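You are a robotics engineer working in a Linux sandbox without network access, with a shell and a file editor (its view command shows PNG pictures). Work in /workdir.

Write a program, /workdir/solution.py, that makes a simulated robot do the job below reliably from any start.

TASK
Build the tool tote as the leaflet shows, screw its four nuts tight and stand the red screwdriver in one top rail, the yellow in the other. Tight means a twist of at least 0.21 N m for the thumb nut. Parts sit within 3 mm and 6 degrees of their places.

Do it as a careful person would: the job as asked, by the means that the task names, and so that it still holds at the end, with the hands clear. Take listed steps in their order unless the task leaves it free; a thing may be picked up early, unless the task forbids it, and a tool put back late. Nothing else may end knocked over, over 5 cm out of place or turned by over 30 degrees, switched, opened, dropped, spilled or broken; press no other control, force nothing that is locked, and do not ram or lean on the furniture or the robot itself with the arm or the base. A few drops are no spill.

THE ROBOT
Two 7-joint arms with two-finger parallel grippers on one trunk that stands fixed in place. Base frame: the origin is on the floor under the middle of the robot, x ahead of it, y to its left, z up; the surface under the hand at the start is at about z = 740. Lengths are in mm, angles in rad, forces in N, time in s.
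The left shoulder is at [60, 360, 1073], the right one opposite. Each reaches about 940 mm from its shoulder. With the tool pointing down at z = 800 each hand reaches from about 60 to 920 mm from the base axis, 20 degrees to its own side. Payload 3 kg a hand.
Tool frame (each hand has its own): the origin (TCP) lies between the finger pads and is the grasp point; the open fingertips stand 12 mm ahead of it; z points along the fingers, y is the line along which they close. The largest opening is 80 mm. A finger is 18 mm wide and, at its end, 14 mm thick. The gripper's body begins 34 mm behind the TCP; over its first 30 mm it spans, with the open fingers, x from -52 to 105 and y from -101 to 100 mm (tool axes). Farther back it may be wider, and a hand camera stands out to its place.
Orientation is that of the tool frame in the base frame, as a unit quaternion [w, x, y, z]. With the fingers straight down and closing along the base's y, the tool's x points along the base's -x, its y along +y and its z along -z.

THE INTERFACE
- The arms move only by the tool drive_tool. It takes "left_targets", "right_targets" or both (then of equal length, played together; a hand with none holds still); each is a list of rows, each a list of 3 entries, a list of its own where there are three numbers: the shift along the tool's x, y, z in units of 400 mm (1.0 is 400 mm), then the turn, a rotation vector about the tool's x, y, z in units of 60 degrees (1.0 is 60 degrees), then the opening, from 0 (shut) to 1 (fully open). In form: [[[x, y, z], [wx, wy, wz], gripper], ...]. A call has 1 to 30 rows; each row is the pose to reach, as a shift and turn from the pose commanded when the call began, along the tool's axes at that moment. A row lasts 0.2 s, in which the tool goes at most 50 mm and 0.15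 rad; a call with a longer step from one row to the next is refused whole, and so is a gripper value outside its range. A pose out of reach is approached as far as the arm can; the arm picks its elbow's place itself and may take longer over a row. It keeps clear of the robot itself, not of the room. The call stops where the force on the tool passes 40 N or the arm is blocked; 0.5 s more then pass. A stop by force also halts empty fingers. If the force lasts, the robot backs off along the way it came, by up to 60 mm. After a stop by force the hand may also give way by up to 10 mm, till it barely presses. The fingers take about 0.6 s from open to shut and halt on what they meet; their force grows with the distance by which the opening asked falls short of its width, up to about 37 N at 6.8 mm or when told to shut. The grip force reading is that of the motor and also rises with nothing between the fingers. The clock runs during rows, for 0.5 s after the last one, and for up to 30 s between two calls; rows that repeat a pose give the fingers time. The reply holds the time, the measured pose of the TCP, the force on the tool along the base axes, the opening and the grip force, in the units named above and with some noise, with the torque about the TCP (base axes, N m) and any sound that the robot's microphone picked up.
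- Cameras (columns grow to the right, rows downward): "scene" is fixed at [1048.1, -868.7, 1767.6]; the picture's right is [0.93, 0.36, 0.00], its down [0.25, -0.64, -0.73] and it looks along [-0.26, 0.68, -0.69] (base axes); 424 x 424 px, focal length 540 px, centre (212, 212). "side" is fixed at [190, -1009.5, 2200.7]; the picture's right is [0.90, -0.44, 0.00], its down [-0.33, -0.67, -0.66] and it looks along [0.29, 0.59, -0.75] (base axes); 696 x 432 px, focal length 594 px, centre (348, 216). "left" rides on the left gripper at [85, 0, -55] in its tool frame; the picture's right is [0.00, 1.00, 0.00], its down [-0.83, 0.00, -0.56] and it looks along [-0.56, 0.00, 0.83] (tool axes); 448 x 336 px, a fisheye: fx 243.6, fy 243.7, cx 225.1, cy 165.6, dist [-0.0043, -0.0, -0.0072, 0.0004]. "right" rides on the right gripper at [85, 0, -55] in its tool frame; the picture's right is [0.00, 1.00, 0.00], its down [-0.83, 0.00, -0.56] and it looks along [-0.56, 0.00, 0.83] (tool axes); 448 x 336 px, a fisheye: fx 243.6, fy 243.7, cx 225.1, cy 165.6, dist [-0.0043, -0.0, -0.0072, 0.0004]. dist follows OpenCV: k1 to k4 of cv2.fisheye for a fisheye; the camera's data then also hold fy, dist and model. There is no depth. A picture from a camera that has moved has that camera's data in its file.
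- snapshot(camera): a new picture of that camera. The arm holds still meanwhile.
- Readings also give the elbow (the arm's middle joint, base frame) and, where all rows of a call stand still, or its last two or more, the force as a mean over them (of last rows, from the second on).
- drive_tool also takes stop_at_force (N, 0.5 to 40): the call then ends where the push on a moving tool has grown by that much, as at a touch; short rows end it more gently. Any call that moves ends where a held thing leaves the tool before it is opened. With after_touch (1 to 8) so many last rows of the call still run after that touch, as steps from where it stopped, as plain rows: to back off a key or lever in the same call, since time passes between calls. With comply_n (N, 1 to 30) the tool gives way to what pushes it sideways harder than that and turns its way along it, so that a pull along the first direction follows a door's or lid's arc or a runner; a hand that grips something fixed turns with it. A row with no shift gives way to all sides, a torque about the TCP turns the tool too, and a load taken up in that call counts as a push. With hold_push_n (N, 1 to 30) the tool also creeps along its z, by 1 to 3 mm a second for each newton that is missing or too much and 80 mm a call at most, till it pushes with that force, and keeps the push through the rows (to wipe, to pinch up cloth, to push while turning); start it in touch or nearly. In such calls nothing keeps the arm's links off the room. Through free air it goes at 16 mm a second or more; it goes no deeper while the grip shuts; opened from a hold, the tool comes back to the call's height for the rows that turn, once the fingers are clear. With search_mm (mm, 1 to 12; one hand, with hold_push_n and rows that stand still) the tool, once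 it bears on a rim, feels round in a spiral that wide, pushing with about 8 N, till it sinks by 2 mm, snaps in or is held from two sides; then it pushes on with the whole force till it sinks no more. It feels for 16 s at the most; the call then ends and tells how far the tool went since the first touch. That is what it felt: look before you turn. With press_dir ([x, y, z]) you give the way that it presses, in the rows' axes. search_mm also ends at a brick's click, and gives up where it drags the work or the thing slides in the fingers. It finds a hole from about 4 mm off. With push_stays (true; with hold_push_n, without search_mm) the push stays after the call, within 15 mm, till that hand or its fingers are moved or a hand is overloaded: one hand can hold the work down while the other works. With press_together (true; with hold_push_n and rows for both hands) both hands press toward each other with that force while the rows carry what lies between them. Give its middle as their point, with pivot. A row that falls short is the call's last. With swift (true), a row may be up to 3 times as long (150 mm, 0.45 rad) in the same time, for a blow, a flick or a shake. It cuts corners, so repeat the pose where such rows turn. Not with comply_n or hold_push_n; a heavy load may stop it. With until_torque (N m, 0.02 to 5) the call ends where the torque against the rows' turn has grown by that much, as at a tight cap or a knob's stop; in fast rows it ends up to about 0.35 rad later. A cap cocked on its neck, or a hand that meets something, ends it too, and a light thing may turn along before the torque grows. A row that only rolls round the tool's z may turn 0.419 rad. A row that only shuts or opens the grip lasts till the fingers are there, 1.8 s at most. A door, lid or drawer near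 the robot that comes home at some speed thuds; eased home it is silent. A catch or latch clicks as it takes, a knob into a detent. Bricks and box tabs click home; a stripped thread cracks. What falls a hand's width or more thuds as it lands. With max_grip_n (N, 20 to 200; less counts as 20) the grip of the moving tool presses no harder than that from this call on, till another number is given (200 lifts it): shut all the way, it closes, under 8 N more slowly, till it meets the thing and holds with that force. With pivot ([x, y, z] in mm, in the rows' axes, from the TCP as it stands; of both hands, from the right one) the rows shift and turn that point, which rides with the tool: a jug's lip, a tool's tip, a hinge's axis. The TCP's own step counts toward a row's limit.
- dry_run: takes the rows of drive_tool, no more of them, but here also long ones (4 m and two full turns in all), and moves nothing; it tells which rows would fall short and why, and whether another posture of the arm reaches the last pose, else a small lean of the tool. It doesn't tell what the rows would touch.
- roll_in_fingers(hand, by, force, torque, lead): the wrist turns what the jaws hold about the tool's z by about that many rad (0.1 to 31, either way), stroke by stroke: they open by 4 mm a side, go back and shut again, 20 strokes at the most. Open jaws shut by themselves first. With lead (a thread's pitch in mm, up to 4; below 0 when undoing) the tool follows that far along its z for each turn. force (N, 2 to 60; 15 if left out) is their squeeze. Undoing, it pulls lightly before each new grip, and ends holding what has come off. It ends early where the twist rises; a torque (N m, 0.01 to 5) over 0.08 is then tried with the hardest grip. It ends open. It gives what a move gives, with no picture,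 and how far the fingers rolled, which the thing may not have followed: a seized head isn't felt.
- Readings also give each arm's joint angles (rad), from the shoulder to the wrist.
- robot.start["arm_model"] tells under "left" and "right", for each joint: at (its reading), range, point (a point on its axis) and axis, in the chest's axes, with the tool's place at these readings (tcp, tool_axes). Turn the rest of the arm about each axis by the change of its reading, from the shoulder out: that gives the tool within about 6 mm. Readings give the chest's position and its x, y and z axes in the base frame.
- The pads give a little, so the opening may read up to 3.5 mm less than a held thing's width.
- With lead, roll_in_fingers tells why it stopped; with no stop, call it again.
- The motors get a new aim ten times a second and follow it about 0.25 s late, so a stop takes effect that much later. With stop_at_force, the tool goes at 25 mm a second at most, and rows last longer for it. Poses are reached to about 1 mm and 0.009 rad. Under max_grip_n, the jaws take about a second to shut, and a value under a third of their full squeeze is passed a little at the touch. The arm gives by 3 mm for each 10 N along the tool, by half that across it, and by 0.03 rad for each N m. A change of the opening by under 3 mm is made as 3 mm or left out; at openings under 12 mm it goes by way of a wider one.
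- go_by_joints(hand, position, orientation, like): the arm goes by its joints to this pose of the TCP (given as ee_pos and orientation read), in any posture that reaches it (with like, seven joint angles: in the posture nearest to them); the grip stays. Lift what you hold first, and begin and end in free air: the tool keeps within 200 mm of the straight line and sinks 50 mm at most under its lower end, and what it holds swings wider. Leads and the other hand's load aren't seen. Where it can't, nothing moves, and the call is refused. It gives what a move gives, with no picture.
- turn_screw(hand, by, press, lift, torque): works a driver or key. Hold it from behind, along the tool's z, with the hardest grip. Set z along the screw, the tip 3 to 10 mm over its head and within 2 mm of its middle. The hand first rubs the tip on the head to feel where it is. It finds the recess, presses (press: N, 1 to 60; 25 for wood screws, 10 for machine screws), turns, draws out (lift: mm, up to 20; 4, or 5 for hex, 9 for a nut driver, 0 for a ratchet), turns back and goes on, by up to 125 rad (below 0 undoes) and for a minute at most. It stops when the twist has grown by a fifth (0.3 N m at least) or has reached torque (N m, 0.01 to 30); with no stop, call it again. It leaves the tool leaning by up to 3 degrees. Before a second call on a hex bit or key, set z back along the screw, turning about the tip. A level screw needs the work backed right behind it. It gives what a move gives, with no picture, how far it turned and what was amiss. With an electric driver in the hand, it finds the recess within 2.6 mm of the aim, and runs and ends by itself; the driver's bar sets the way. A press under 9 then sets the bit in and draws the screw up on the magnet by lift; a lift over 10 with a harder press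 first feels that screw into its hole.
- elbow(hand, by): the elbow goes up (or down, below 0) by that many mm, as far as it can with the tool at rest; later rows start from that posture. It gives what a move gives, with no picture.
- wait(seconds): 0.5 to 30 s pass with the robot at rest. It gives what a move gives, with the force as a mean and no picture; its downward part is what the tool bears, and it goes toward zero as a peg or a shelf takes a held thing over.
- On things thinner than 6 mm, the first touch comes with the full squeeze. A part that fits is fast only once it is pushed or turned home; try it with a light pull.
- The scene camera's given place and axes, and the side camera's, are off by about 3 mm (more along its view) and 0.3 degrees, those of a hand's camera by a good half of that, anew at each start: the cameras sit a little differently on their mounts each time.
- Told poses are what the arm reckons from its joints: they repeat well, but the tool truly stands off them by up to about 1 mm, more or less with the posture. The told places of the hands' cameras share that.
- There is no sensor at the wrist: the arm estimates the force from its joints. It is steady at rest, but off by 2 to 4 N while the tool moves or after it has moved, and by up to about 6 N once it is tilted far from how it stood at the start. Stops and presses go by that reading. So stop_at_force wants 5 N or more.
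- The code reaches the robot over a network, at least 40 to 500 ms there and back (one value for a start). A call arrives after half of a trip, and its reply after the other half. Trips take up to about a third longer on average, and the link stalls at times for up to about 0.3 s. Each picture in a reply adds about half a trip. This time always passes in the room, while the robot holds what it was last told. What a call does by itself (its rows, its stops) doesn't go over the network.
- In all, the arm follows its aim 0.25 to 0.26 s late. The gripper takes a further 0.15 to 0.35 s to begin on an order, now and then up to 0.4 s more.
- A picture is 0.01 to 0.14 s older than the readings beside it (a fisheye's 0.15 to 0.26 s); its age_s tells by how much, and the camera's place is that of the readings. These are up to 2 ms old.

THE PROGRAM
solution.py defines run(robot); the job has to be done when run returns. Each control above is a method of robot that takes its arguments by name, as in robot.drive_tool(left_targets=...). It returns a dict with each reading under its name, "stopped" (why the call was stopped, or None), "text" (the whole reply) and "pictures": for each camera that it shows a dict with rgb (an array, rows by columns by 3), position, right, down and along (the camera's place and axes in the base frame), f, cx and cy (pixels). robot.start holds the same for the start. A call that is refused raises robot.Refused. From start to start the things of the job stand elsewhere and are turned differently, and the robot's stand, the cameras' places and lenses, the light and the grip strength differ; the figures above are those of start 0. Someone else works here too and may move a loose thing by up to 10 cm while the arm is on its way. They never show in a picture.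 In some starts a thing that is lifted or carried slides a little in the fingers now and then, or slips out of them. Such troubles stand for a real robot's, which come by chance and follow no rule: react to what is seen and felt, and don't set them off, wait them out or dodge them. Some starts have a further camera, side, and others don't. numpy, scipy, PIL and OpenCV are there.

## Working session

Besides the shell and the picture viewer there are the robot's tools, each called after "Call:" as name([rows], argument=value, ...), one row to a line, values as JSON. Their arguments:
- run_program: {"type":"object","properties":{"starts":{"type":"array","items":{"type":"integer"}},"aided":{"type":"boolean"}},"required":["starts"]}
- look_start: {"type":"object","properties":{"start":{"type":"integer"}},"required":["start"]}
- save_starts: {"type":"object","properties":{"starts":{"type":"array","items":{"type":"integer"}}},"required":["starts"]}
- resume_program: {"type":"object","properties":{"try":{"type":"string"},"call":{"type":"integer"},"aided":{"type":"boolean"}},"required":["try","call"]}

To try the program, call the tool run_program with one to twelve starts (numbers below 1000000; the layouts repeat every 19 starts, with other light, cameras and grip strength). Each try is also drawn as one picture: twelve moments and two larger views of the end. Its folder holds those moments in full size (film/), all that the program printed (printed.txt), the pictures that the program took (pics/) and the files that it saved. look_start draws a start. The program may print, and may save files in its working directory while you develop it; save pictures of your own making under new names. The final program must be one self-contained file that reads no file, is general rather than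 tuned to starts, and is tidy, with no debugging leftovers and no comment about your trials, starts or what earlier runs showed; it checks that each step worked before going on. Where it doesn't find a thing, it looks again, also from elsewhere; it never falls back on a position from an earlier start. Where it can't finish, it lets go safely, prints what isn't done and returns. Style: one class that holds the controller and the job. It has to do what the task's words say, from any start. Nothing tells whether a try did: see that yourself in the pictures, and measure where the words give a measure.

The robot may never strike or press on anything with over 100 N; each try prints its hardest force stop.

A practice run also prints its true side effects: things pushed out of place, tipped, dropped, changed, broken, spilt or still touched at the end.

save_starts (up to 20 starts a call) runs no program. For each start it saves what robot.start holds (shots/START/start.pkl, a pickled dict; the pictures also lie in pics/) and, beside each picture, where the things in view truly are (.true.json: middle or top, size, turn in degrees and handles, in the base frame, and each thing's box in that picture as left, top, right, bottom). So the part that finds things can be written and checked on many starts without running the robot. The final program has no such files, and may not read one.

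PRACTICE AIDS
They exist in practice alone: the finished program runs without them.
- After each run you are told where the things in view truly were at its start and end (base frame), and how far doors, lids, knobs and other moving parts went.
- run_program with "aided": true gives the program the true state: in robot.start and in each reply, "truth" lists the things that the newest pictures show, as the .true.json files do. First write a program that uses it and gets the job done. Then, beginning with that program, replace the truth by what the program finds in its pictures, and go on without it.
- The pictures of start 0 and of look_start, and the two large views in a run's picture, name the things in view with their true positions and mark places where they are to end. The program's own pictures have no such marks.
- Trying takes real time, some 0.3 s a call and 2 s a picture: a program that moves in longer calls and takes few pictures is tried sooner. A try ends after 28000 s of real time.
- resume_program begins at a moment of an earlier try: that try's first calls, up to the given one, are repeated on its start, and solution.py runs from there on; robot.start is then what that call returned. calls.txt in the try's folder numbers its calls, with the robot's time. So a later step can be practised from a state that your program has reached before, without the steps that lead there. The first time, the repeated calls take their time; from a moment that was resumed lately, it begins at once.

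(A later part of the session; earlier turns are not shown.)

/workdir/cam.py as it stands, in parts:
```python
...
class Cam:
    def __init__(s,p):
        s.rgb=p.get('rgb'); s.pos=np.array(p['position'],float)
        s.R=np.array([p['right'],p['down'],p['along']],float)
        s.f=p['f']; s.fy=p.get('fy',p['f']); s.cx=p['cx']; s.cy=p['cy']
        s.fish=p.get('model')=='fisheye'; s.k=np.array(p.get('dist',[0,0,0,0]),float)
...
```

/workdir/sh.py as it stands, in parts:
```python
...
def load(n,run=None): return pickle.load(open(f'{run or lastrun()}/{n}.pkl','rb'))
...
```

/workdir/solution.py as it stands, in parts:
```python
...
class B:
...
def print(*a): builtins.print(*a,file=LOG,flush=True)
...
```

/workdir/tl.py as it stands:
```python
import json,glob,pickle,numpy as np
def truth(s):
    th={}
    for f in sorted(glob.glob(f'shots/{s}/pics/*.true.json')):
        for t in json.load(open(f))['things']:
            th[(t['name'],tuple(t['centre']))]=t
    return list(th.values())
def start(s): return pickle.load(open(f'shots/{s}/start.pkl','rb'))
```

View /workdir/v/a.png

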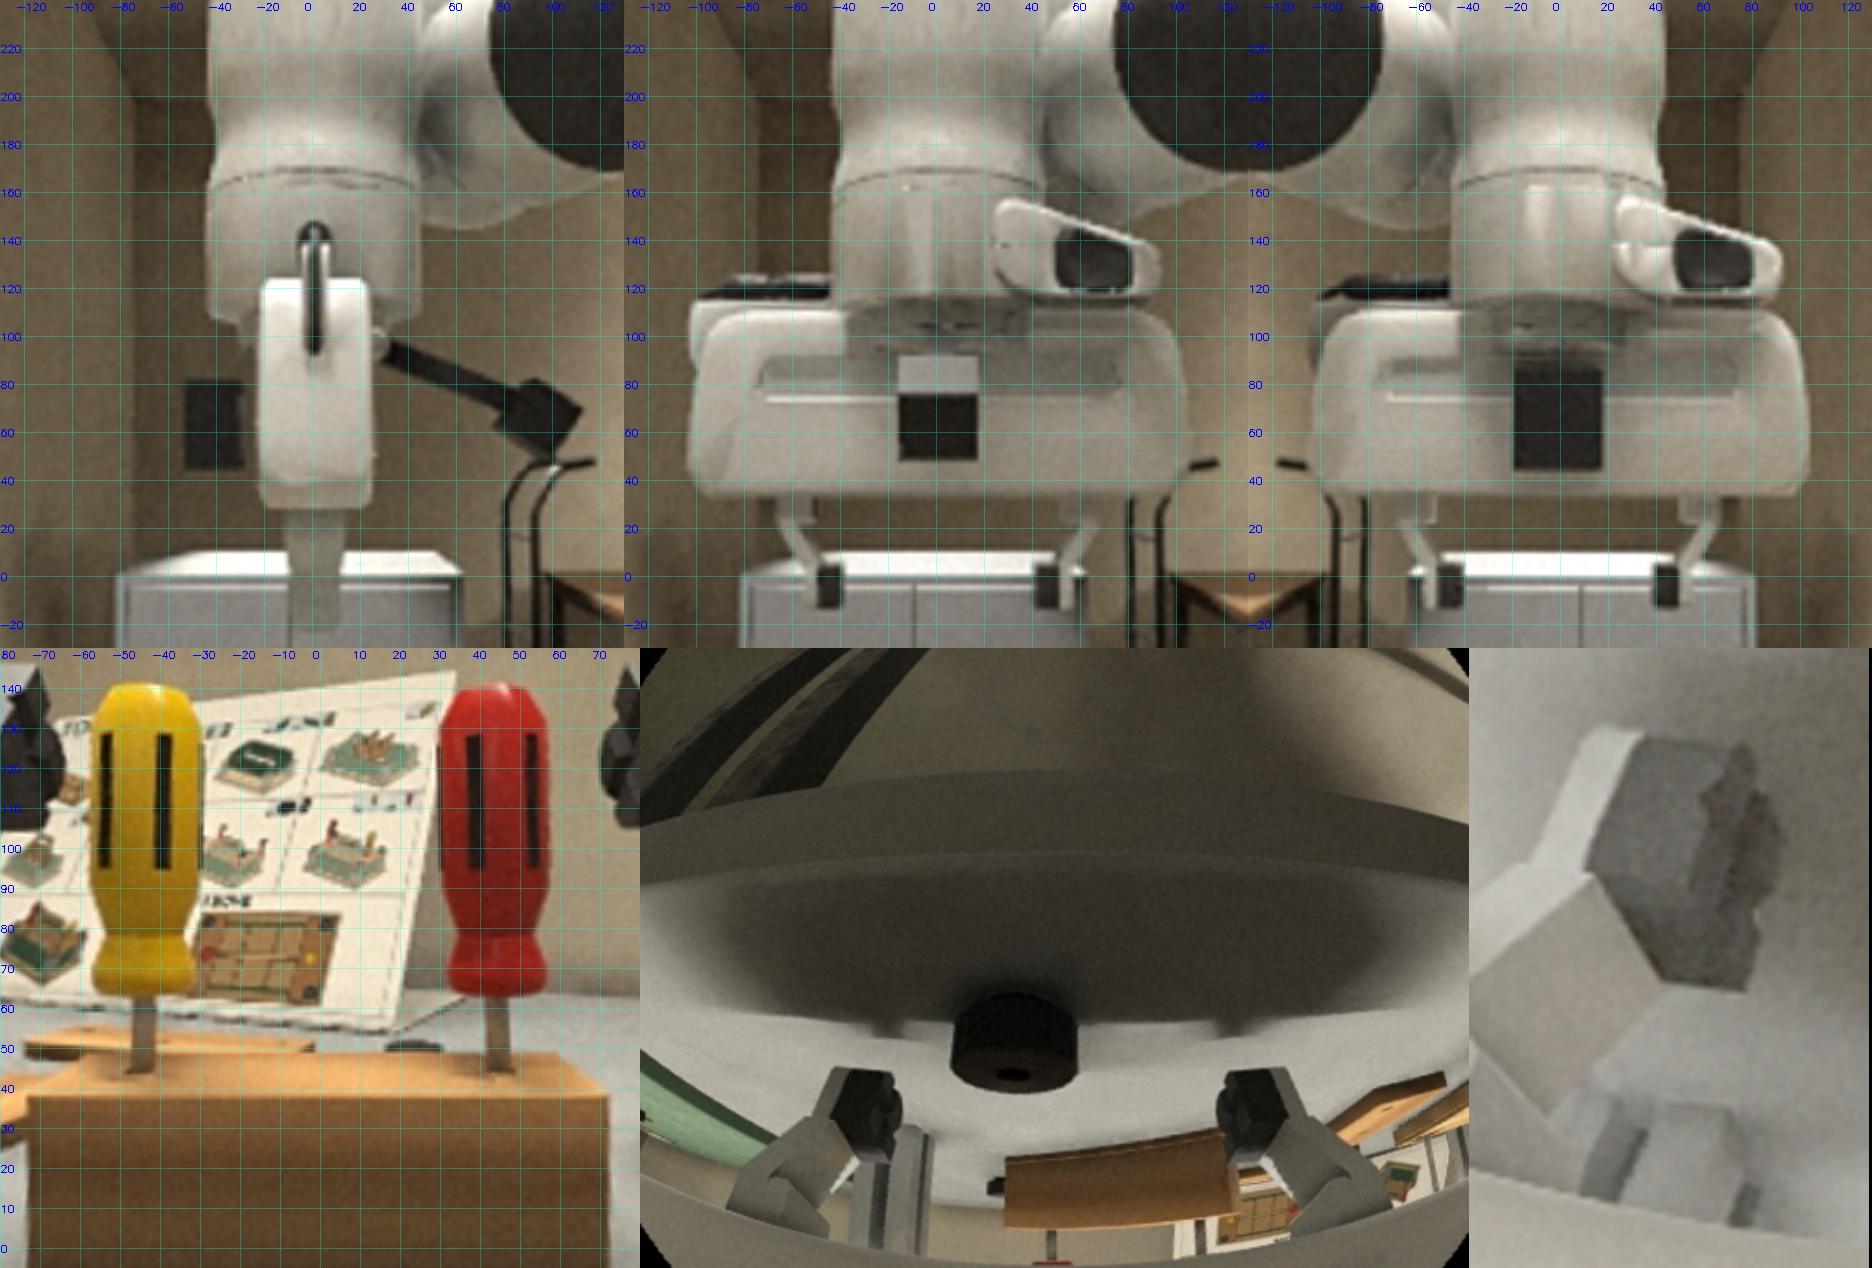

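```bash
mkdir -p /workdir/src && cd /workdir
cat > src/10_geometry.py <<'EOF'
"""Build the tool tote of the leaflet with two arms and their hand cameras.

Lengths are in mm and angles in degrees unless named otherwise. A pose is a 4 x 4 matrix.
Parts are found in plan views made from the hand cameras' pictures; their exact poses come from
fitting the edges of small solid models to the pictures.
"""
import itertools
from collections import namedtuple
from types import SimpleNamespace

import cv2
import numpy as np
from scipy.spatial.transform import Rotation

# ---------------------------------------------------------------- poses

UP = np.array([0.0, 0.0, 1.0])


def pose(x=0.0, y=0.0, z=0.0, yaw=0.0):
    c, s = np.cos(np.radians(yaw)), np.sin(np.radians(yaw))
    return np.array([[c, -s, 0, x], [s, c, 0, y], [0, 0, 1, z], [0, 0, 0, 1.0]])


def twist(x):
    """The pose for a shift and a rotation vector, six numbers in all."""
    T = np.eye(4)
    T[:3, :3] = cv2.Rodrigues(np.radians(np.asarray(x[3:6], float)))[0]
    T[:3, 3] = x[:3]
    return T


def untwist(T):
    return np.r_[T[:3, 3], Rotation.from_matrix(T[:3, :3]).as_rotvec(degrees=True)]


def inv(T):
    out = np.eye(4)
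    out[:3, :3] = T[:3, :3].T
    out[:3, 3] = -T[:3, :3].T @ T[:3, 3]
    return out


def carry(T, points):
    return np.asarray(points, float) @ T[:3, :3].T + T[:3, 3]


def raised(T, dz):
    return pose(z=dz) @ T


def yaw_of(T):
    return np.degrees(np.arctan2(T[1, 0], T[0, 0]))


def tilt_of(T):
    return np.degrees(np.arccos(np.clip(T[2, 2], -1, 1)))


def wrap(angle, period=360.0):
    return (angle + period / 2) % period - period / 2


def apart(A, B):
    return float(np.hypot(*(A[:2, 3] - B[:2, 3])))


def unit(v):
    return v / (np.linalg.norm(v, axis=-1, keepdims=True) + 1e-12)


def tool(point, yaw=0.0, lean=0.0, roll=0.0):
    """A tool pose. At yaw 0 the camera is on the robot's side; lean points the fingers away from it."""
    return pose(*point, yaw) @ twist([0, 0, 0, roll, 0, 0]) @ twist([0, 0, 0, 0, 180 - lean, 0])


# ---------------------------------------------------------------- solid models

# edges: short straight pieces (n, 2, 3); boxes: corners (n, 2, 3); rounds: upright (x, y, r, z0, z1)
Shape = namedtuple("Shape", "edges boxes rounds")


def box(x0, x1, y0, y1, z0, z1):
    return [[x0, y0, z0], [x1, y1, z1]]


def line(a, b, step):
    a, b = np.array(a, float), np.array(b, float)
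    cuts = np.linspace(a, b, max(1, int(round(np.linalg.norm(b - a) / step))) + 1)
    return [[p, q] for p, q in zip(cuts, cuts[1:])]


def outline(corners, z, step):
    return [e for a, b in zip(corners, corners[1:] + corners[:1]) for e in line([*a, z], [*b, z], step)]


def circle(x, y, z, r, n):
    a = np.linspace(0, 2 * np.pi, n + 1)
    r = r * (1 + 1 / np.cos(np.pi / n)) / 2
    ring = np.c_[x + r * np.cos(a), y + r * np.sin(a), np.full(n + 1, z)]
    return [[p, q] for p, q in zip(ring, ring[1:])]


def solid(boxes=(), step=None, edges=(), rounds=()):
    """A shape made of boxes and cylinders; with step, the boxes' true edges are added to the given ones."""
    boxes = np.array(boxes, float).reshape(-1, 2, 3)
    edges = list(edges)
    for axis in range(3 if step else 0):
        u, v = [a for a in range(3) if a != axis]
        stops = np.unique(boxes[:, :, axis])
        probes = np.zeros((4, 3))
        probes[:, [u, v]] = 0.05 * np.array([[1, 1], [1, -1], [-1, 1], [-1, -1]])
        for a, b, (lo, hi) in itertools.product(np.unique(boxes[:, :, u]), np.unique(boxes[:, :, v]),
                                                zip(stops, stops[1:])):
            ends = np.zeros((2, 3))
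            ends[:, u], ends[:, v], ends[:, axis] = a, b, (lo, hi)
            near = (ends.mean(0) + probes)[:, None]
            if ((near > boxes[:, 0]) & (near < boxes[:, 1])).all(2).any(1).sum() % 2:
                edges += line(*ends, step)
    return Shape(np.array(edges, float).reshape(-1, 2, 3), boxes, np.array(rounds, float).reshape(-1, 5))


def merged(placed):
    """One shape from (shape, pose) pairs whose poses are turned by quarter turns only."""
    rounds = [np.r_[carry(T, [*r[:2], 0])[:2], r[2], r[3:] + T[2, 3]] for s, T in placed for r in s.rounds]
    return Shape(np.concatenate([carry(T, s.edges) for s, T in placed]),
                 np.concatenate([np.sort(carry(T, s.boxes), 1) for s, T in placed]),
                 np.array(rounds).reshape(-1, 5))


def distance(shape, points):
    """How far each point is from the shape; 0 inside it."""
    p = points[:, None]
    gap = np.maximum(np.maximum(shape.boxes[:, 0] - p, p - shape.boxes[:, 1]), 0)
    best = np.sqrt((gap ** 2).sum(2)).min(1, initial=1e6)
    for x, y, r, z0, z1 in shape.rounds:
        side = np.maximum(np.hypot(points[:, 0] - x, points[:, 1] - y) - r, 0)
        best = np.minimum(best, np.hypot(side, np.maximum(np.maximum(z0 - points[:, 2], points[:, 2] - z1), 0)))
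    return best


def screened(shape, eye, points, grow):
    """Which points the shape, grown by a margin, hides from the eye."""
    ray = points - eye
    ray = np.where(np.abs(ray) < 1e-6, 1e-6, ray)
    a = (shape.boxes[:, 0] - grow - eye) / ray[:, None]
    b = (shape.boxes[:, 1] + grow - eye) / ray[:, None]
    enter, leave = np.minimum(a, b).max(2), np.maximum(a, b).min(2)
    hit = ((enter < leave) & (enter < 1) & (leave > 0)).any(1)
    flat = (ray[:, :2] ** 2).sum(1)
    for x, y, r, z0, z1 in shape.rounds:
        off = eye[:2] - (x, y)
        mid = -(ray[:, :2] @ off) / flat
        room = mid ** 2 - (off @ off - (r + grow) ** 2) / flat
        half = np.sqrt(np.maximum(room, 0))
        a, b = (z0 - grow - eye[2]) / ray[:, 2], (z1 + grow - eye[2]) / ray[:, 2]
        enter, leave = np.maximum(mid - half, np.minimum(a, b)), np.minimum(mid + half, np.maximum(a, b))
        hit |= (room > 0) & (enter < leave) & (enter < 1) & (leave > 0)
    return hit


def skin(shape, step):
    """Points all over the shape's surface."""
    points = []
    for lo, hi in shape.boxes:
        axes = [np.linspace(a, b, int(np.ceil((b - a) / step)) + 1) for a, b in zip(lo, hi)]
        grid = np.stack(np.meshgrid(*axes), -1).reshape(-1, 3)
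        points.append(grid[((grid == lo) | (grid == hi)).any(1)])
    for x, y, r, z0, z1 in shape.rounds:
        for z in np.linspace(z0, z1, int(np.ceil((z1 - z0) / step)) + 1):
            points.append(np.array(circle(x, y, z, r, max(6, int(6.3 * r / step))))[:, 0])
    return np.concatenate(points)


EOF
cat > src/20_parts.py <<'EOF'
# ---------------------------------------------------------------- the parts
# Each part's origin is in the middle of its underside, with x along its length.

TABLE = 740.0                   # first guess of the table's height; the floor's fit refines it
DECK, SUNK, RIM, ROD_TOP = 16.0, 12.0, 86.0, 107.0      # heights over the table in the built tote
RODS = [(115.0, 60.0), (-115.0, 60.0), (-115.0, -60.0), (115.0, -60.0)]
NUT_R, NUT_H = 13.0, 12.0


def floor_shape():
    cuts = [(90.7, 5.2), (33.7, 5.2), (33.7, 56.2), (26.3, 56.2), (26.3, 5.2)]
    half = cuts + [(-x, y) for x, y in cuts[::-1]]
    edges = outline(half + [(-x, -y) for x, y in half], DECK, 8)
    edges += outline([(137, 82), (-137, 82), (-137, -82), (137, -82)], DECK, 10)
    for x, y in RODS:
        edges += outline([(x + a, y + b) for a, b in 15.6 * np.array([(1, 1), (-1, 1), (-1, -1), (1, -1)])], DECK, 8)
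    return solid([box(-137, 137, -82, 82, 0, DECK)], None, edges, [(x, y, 3, DECK, ROD_TOP) for x, y in RODS])


def post_shape():
    corners = [box(*sorted((4 * a, 15 * a)), *sorted((4 * b, 15 * b)), 0, 74) for a in (1, -1) for b in (1, -1)]
    return solid(corners + [box(-7, 7, -7, 7, 0, 74)], 6, circle(0, 0, 74, 3.75, 8) + circle(0, 0, 0, 3.75, 8))


def board_shape(thickness, panels):
    return solid([box(x0, x1, -thickness / 2, thickness / 2, z0, z1) for x0, x1, z0, z1 in panels], 7)


def rail_shape():
    holes = [e for x, y, r in ((60, 11, 4), (-60, 11, 4), (0, -5, 3.75)) for e in circle(x, y, 10, r, 10)]
    return solid([box(-75, 75, -26, 26, 0, 10)], 8, holes)


def nut_shape():
    rims = circle(0, 0, NUT_H, NUT_R, 20) + circle(0, 0, 0, NUT_R, 20) + circle(0, 0, NUT_H, 3, 6)
    return solid(edges=rims, rounds=[(0, 0, NUT_R, 0, NUT_H)])


def driver_shape():
    return solid(rounds=[(0, 0, 3, 0, 57), (0, 0, 12, 57, 64), (0, 0, 10, 64, 84), (0, 0, 13.3, 84, 124),
                         (0, 0, 9, 124, 134)])


SHAPES = {
    "floor": floor_shape(),
    "post": post_shape(),
    "long": board_shape(6, [(-107, 107, 0, 70)]),
    "short": board_shape(6, [(-52, 52, 0, 70)]),
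    "divider": board_shape(6, [(-55.5, -5.5, 0, 73.5), (5.5, 55.5, 0, 73.5), (-55.5, 55.5, 0, 36.5)]),
    "handle": board_shape(9, [(-90, -34, 0, 73.5), (34, 90, 0, 73.5), (-26, 26, 0, 73.5), (-72, 72, 37, 100),
                              (-60, -43, 90, 148), (43, 60, 90, 148), (-60, 60, 129, 148)]),
    "rail": rail_shape(),
    "nut": nut_shape(),
    "driver": driver_shape(),
}

# ---------------------------------------------------------------- the hand, in the tool frame

LENS = np.array([85.0, 0.0, -55.0])


def hand_shape(opening):
    boxes = [box(-24, 24, -102, 102, -66, -34), box(-31, 31, -102, 102, -112, -66), box(-52, -24, -17, 17, -81, -45)]
    for side in (1, -1):
        for x, inner, outer, z0, z1 in ((9, 0, 14, -6, 12), (10, 6, 21, -20, -6), (11, 8, 26, -34, -20)):
            boxes.append(box(-x, x, *sorted((side * (opening / 2 + inner), side * (opening / 2 + outer))), z0, z1))
    return solid(boxes)


EOF
cat > src/30_vision.py <<'EOF'
# ---------------------------------------------------------------- pictures and edge fits

def make_view(picture, opening, mount):
    """A hand camera's picture with its pose; mount corrects the pose that came with it."""
    told = np.eye(4)
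    told[:3, :3] = np.array([picture["right"], picture["down"], picture["along"]], float).T
    told[:3, 3] = picture["position"]
    return SimpleNamespace(rgb=cv2.GaussianBlur(np.asarray(picture["rgb"], np.float32), (0, 0), 0.6),
                           told=told, pose=told @ mount, hand=hand_shape(opening), tool=None,
                           focal=np.array([picture["f"], picture["fy"]]), dist=np.array(picture["dist"], float),
                           centre=np.array([picture["cx"], picture["cy"]]))


def pixels(view, q):
    """Where points given in the camera's frame lie in its fisheye picture."""
    r = np.hypot(q[..., 0], q[..., 1]) + 1e-9
    t = np.arctan2(r, q[..., 2])
    k, t2 = view.dist, t * t
    bent = t * (1 + t2 * (k[0] + t2 * (k[1] + t2 * (k[2] + t2 * k[3]))))
    return view.centre + view.focal * q[..., :2] * (bent / r)[..., None]


def in_picture(view, uv, margin=4):
    h, w = view.rgb.shape[:2]
    return ((uv > margin) & (uv < (w - 1 - margin, h - 1 - margin))).all(-1) & \
        (np.linalg.norm(uv - view.centre, axis=-1) < 252 - margin)


def colours(view, uv):
    uv = uv.astype(np.float32)
    flat = uv.reshape(len(uv), -1, 2)
    return cv2.remap(view.rgb, flat, None, cv2.INTER_CUBIC, borderMode=cv2.BORDER_REPLICATE).reshape(*uv.shape[:-1], 3)


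def seen_edges(view, shape, T, screens):
    """The edge pieces that the view shows of a shape at T; all poses are in the camera's frame."""
    eye = inv(T)[:3, 3]
    edges = [shape.edges]
    for x, y, r, z0, z1 in shape.rounds:
        to_eye = eye[:2] - (x, y)
        if np.hypot(*to_eye) > r:
            for side in (1, -1):
                a = np.arctan2(to_eye[1], to_eye[0]) + side * np.arccos(r / np.hypot(*to_eye))
                foot = (x + r * np.cos(a), y + r * np.sin(a))
                edges.append(np.array(line([*foot, z0], [*foot, z1], 6)))
    edges = np.concatenate(edges)
    uv = pixels(view, carry(T, edges))
    edges = edges[in_picture(view, uv).all(1) & (np.linalg.norm(uv[:, 1] - uv[:, 0], axis=1) > 1)]
    for other, place, grow in [(shape, T, -0.15)] + screens:
        local = inv(place) @ T
        inner = edges[:, :1] + (edges[:, 1:] - edges[:, :1]) * np.array([[0.1], [0.9]])
        hidden = screened(other, inv(place)[:3, 3], carry(local, inner).reshape(-1, 3), grow)
        edges = edges[~hidden.reshape(-1, 2).any(1)]
    return edges


def edge_profiles(terms, x, sigma, span):
    """Edge strength across each edge piece, every half pixel, and how the piece moves with x."""
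    offsets = np.arange(-2 * span - 1, 2 * span + 2) / 2
    strength, slopes = [], []
    for view, shape, place, screens in terms:
        T = place(x)
        edges = seen_edges(view, shape, T, screens)
        if not len(edges):
            continue
        middle = edges.mean(1)
        run = pixels(view, carry(T, edges[:, :1] + (edges[:, 1:] - edges[:, :1]) * np.linspace(.15, .85, 5)[:, None]))
        across = unit(run[:, -1] - run[:, 0])[:, ::-1] * (1, -1)
        profile = colours(view, run[:, :, None] + offsets[:, None] * across[:, None, None]).mean(1)
        step = np.linalg.norm(profile[:, 2:] - profile[:, :-2], axis=2)
        strength.append(step / np.sqrt(profile.mean((1, 2)).clip(0) + 20)[:, None])
        slope = np.zeros((len(edges), len(x)))
        for i in np.flatnonzero(sigma):
            moved = pixels(view, carry(place(x + 0.01 * np.eye(len(x))[i]), middle))
            slope[:, i] = 100 * ((moved - run[:, 2]) * across).sum(1)
        slopes.append(slope)
    if not strength:
        return np.zeros((0, len(offsets) - 2)), np.zeros((0, len(x)))
    return np.concatenate(strength), np.concatenate(slopes)


def best_shift(strength, slopes, sigma):
    """The change of the parameters that puts most edge pieces on edges of the picture."""
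    rng = np.random.default_rng(0)
    worth = (strength ** 2 / (strength ** 2 + 1)).astype(np.float32)
    last = worth.shape[1] - 1
    rows = np.arange(len(worth))[:, None]
    speed = np.sqrt((slopes ** 2).mean(0)) + 1e-6
    trials = rng.normal(size=(2000, len(sigma))) * sigma
    for blur in (2.0, 1.0, 0.5, 0.3):
        soft = cv2.GaussianBlur(worth, (0, 0), 2 * blur, sigmaY=1e-3)
        at = np.clip(np.rint(2 * slopes @ trials.T + last / 2), 0, last).astype(int)
        score = soft[rows, at].mean(0) - 0.002 * ((trials / (sigma + 1e-9)) ** 2).sum(1)
        best = trials[np.argsort(-score)[:40]]
        spread = np.minimum(0.5 * sigma, 0.8 * blur / speed)
        trials = np.r_[best, np.repeat(best, 25, 0) + rng.normal(size=(1000, len(sigma))) * spread]
    return best[0]


def align(terms, sigma):
    """Fit parameters of prior spread sigma so that model edges lie on picture edges.

    A term is (view, shape, place, screens), where place(x) is the shape's pose in the camera's frame.
    Gives the parameters, the share of edge pieces that were found, and the spread that is left.
    """
    sigma = np.array(sigma, float)
    x = np.zeros(len(sigma))
    prior = np.diag(1 / (sigma ** 2 + 1e-10))
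    strength, slopes = edge_profiles(terms, x, sigma, 1)
    if len(strength) < 6:
        return x, 0.0, sigma
    span = int(np.clip(2.5 * np.percentile(np.linalg.norm(slopes * sigma, axis=1), 90), 3, 40))
    for size, share in ((span, 1.0), (4, min(1.0, 1.5 / span))):
        strength, slopes = edge_profiles(terms, x, sigma, size)
        if len(strength):
            x = x + best_shift(strength, slopes, sigma * share)
    for width in (1.2, 0.8, 0.6):
        strength, slopes = edge_profiles(terms, x, sigma, 3)
        if len(strength) < 6:
            return x, 0.0, sigma
        left, mid, right = strength[:, :-2], strength[:, 1:-1], strength[:, 2:]
        offset = np.arange(-5, 6) / 2 + 0.25 * (left - right) / np.minimum(left + right - 2 * mid, -1e-6)
        peak = np.where((mid >= left) & (mid > right), mid, 0)
        pick = np.arange(len(peak)), np.argmax(peak * np.exp(-np.minimum((offset / (2 * width)) ** 2, 50)), 1)
        offset, peak = np.where(peak[pick] > 0, offset[pick], 9), peak[pick]
        change = np.zeros(len(x))
        for _ in range(6):
            miss = offset - slopes @ change
            weight = peak ** 2 / (peak ** 2 + 1) / (1 + (miss / width) ** 2) ** 2 / 0.5 ** 2
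            normal = slopes.T @ (slopes * weight[:, None]) + prior
            change = np.linalg.solve(normal, slopes.T @ (weight * offset) - prior @ x)
        x = x + change
    found = (np.abs(miss) < 0.8) * peak ** 2 / (peak ** 2 + 0.25)
    return x, float(found.mean()), np.sqrt(np.diag(np.linalg.inv(normal)))


def screens_for(view, others):
    """The view's own hand and the other (shape, pose) pairs as things that hide, in the camera's frame."""
    to_camera = inv(view.pose)
    return [(view.hand, to_camera @ view.tool, 2.0)] + [(shape, to_camera @ T, 0.8) for shape, T in others]


def fit(shape, T, views, sigma, others=()):
    """Refine the pose T of a shape that stands still; sigma is along and about its own axes."""
    terms = [(v, shape, lambda x, A=inv(v.pose) @ T: A @ twist(x), screens_for(v, others)) for v in views]
    x, quality, spread = align(terms, sigma)
    return T @ twist(x), quality, spread


EOF
cat > off.py <<'EOF'
import glob,pickle,json,sys,time
exec(''.join(open(f).read() for f in sorted(glob.glob('/workdir/src/*.py'))))
from tl import truth,start
def svrun(s): return f'runs/{"004" if s<10 else "005"}_start{s}'
CAM_IN_TOOL=np.eye(4); CAM_IN_TOOL[:3,:3]=np.array([[0,1,0],[-.8272,0,-.5618],[-.5618,0,.8272]]).T; CAM_IN_TOOL[:3,3]=(85,0,-55)
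def oldview(run,n,mount=np.eye(4)):
    p,l=pickle.load(open(f'{run}/{n}.pkl','rb'))
    v=make_view(p,79.9,mount); v.tool=v.told@inv(CAM_IN_TOOL); return v
def tpose(t,dyaw=0): return pose(t['centre'][0],t['centre'][1],t['foot_top_z'][0],t['yaw']+dyaw)
def draw(v,items,sc=3,others=(),gamma=.8):
    im=cv2.resize((255*(v.rgb[:,:,::-1].clip(0,255)/255)**gamma).astype(np.uint8),None,fx=sc,fy=sc,interpolation=cv2.INTER_CUBIC)
    for i,(shape,T) in enumerate(items):
        A=inv(v.pose)@T
        e=seen_edges(v,shape,A,screens_for(v,list(others)+[it for j,it in enumerate(items) if j!=i]))
        for a,b in pixels(v,carry(A,e)):
            a,b=a+.3*(b-a),a+.7*(b-a)
            cv2.line(im,tuple(np.rint(((a+.5)*sc-.5)*16).astype(int)),tuple(np.rint(((b+.5)*sc-.5)*16).astype(int)),(255,0,255),1,cv2.LINE_AA,4)
    return im
np.set_printoptions(precision=2,suppress=True,linewidth=170)
EOF
cat > t.py <<'EOF'
from off import *
R='runs/003_start0'
V=[oldview(R,f'floor{i}') for i in range(6)]
T0=pose(696,125,740,-81)
for v in V:
    t=time.time(); T,q,s=fit(SHAPES['floor'],T0,[v],[3,3,3,.3,.3,1]); print(untwist(inv(T0)@T),round(q,2),s,round(time.time()-t,2))
terms=[(v,SHAPES['floor'],lambda x,v=v: inv(v.told@twist(x[:6]))@T0@twist(x[6:]),screens_for(v,[])) for v in V]
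x,q,s=align(terms,[2,2,2,.2,.2,.2,2,2,2,0,0,1]); print(x,q,s)
for v in V: v.pose=v.told@twist(x[:6])
T1=T0@twist(x[6:])
for v in V:
    T,q,s=fit(SHAPES['floor'],T1,[v],[3,3,3,.3,.3,1]); print(untwist(inv(T1)@T),round(q,2))
cv2.imwrite('v/a.png',np.hstack([draw(V[3],[(SHAPES['floor'],fit(SHAPES['floor'],T1,[V[3]],[3,3,3,.3,.3,1])[0])],2),draw(V[5],[(SHAPES['floor'],fit(SHAPES['floor'],T1,[V[5]],[3,3,3,.3,.3,1])[0])],2)]))
EOF
python3 t.py
```

```text
[-1.22 -2.76  1.52 -0.08 -0.17  0.09] 0.84 [0.09 0.07 0.2  0.08 0.11 0.03] 0.05
[-3.58 -2.79  0.87 -0.21 -0.1   0.15] 0.83 [0.05 0.05 0.1  0.07 0.05 0.02] 0.04
[-1.49 -2.83  2.13 -0.09 -0.18  0.12] 0.86 [0.07 0.05 0.1  0.06 0.06 0.02] 0.04
[-2.81 -2.87  1.37 -0.16 -0.    0.13] 0.85 [0.06 0.07 0.1  0.1  0.05 0.04] 0.04
[-0.62 -3.89  0.62 -0.26 -0.05 -0.1 ] 0.85 [0.06 0.09 0.11 0.07 0.06 0.05] 0.05
[ 0.57 -1.61  0.79 -0.14 -0.08 -0.1 ] 0.88 [0.08 0.05 0.12 0.07 0.06 0.03] 0.04
[-1.39  1.05  2.16 -0.    0.28  0.18 -1.67 -1.23 -0.78  0.    0.   -0.09] 0.658356249332428 [0.1  0.11 0.12 0.03 0.03 0.03 0.04 0.05 0.12 0.   0.   0.04]
[ 0.34  0.01  0.42 -0.08  0.09  0.06] 0.84
[-1.54 -0.15 -0.62 -0.21  0.2   0.13] 0.82
[ 0.63 -0.06  1.03 -0.08  0.13  0.09] 0.85
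[-0.6   0.11 -0.04 -0.16  0.32  0.16] 0.85
[ 1.17 -0.36  0.47 -0.26  0.26  0.04] 0.85
[ 0.14 -0.12  0.33 -0.46 -0.08 -0.01] 0.86
```

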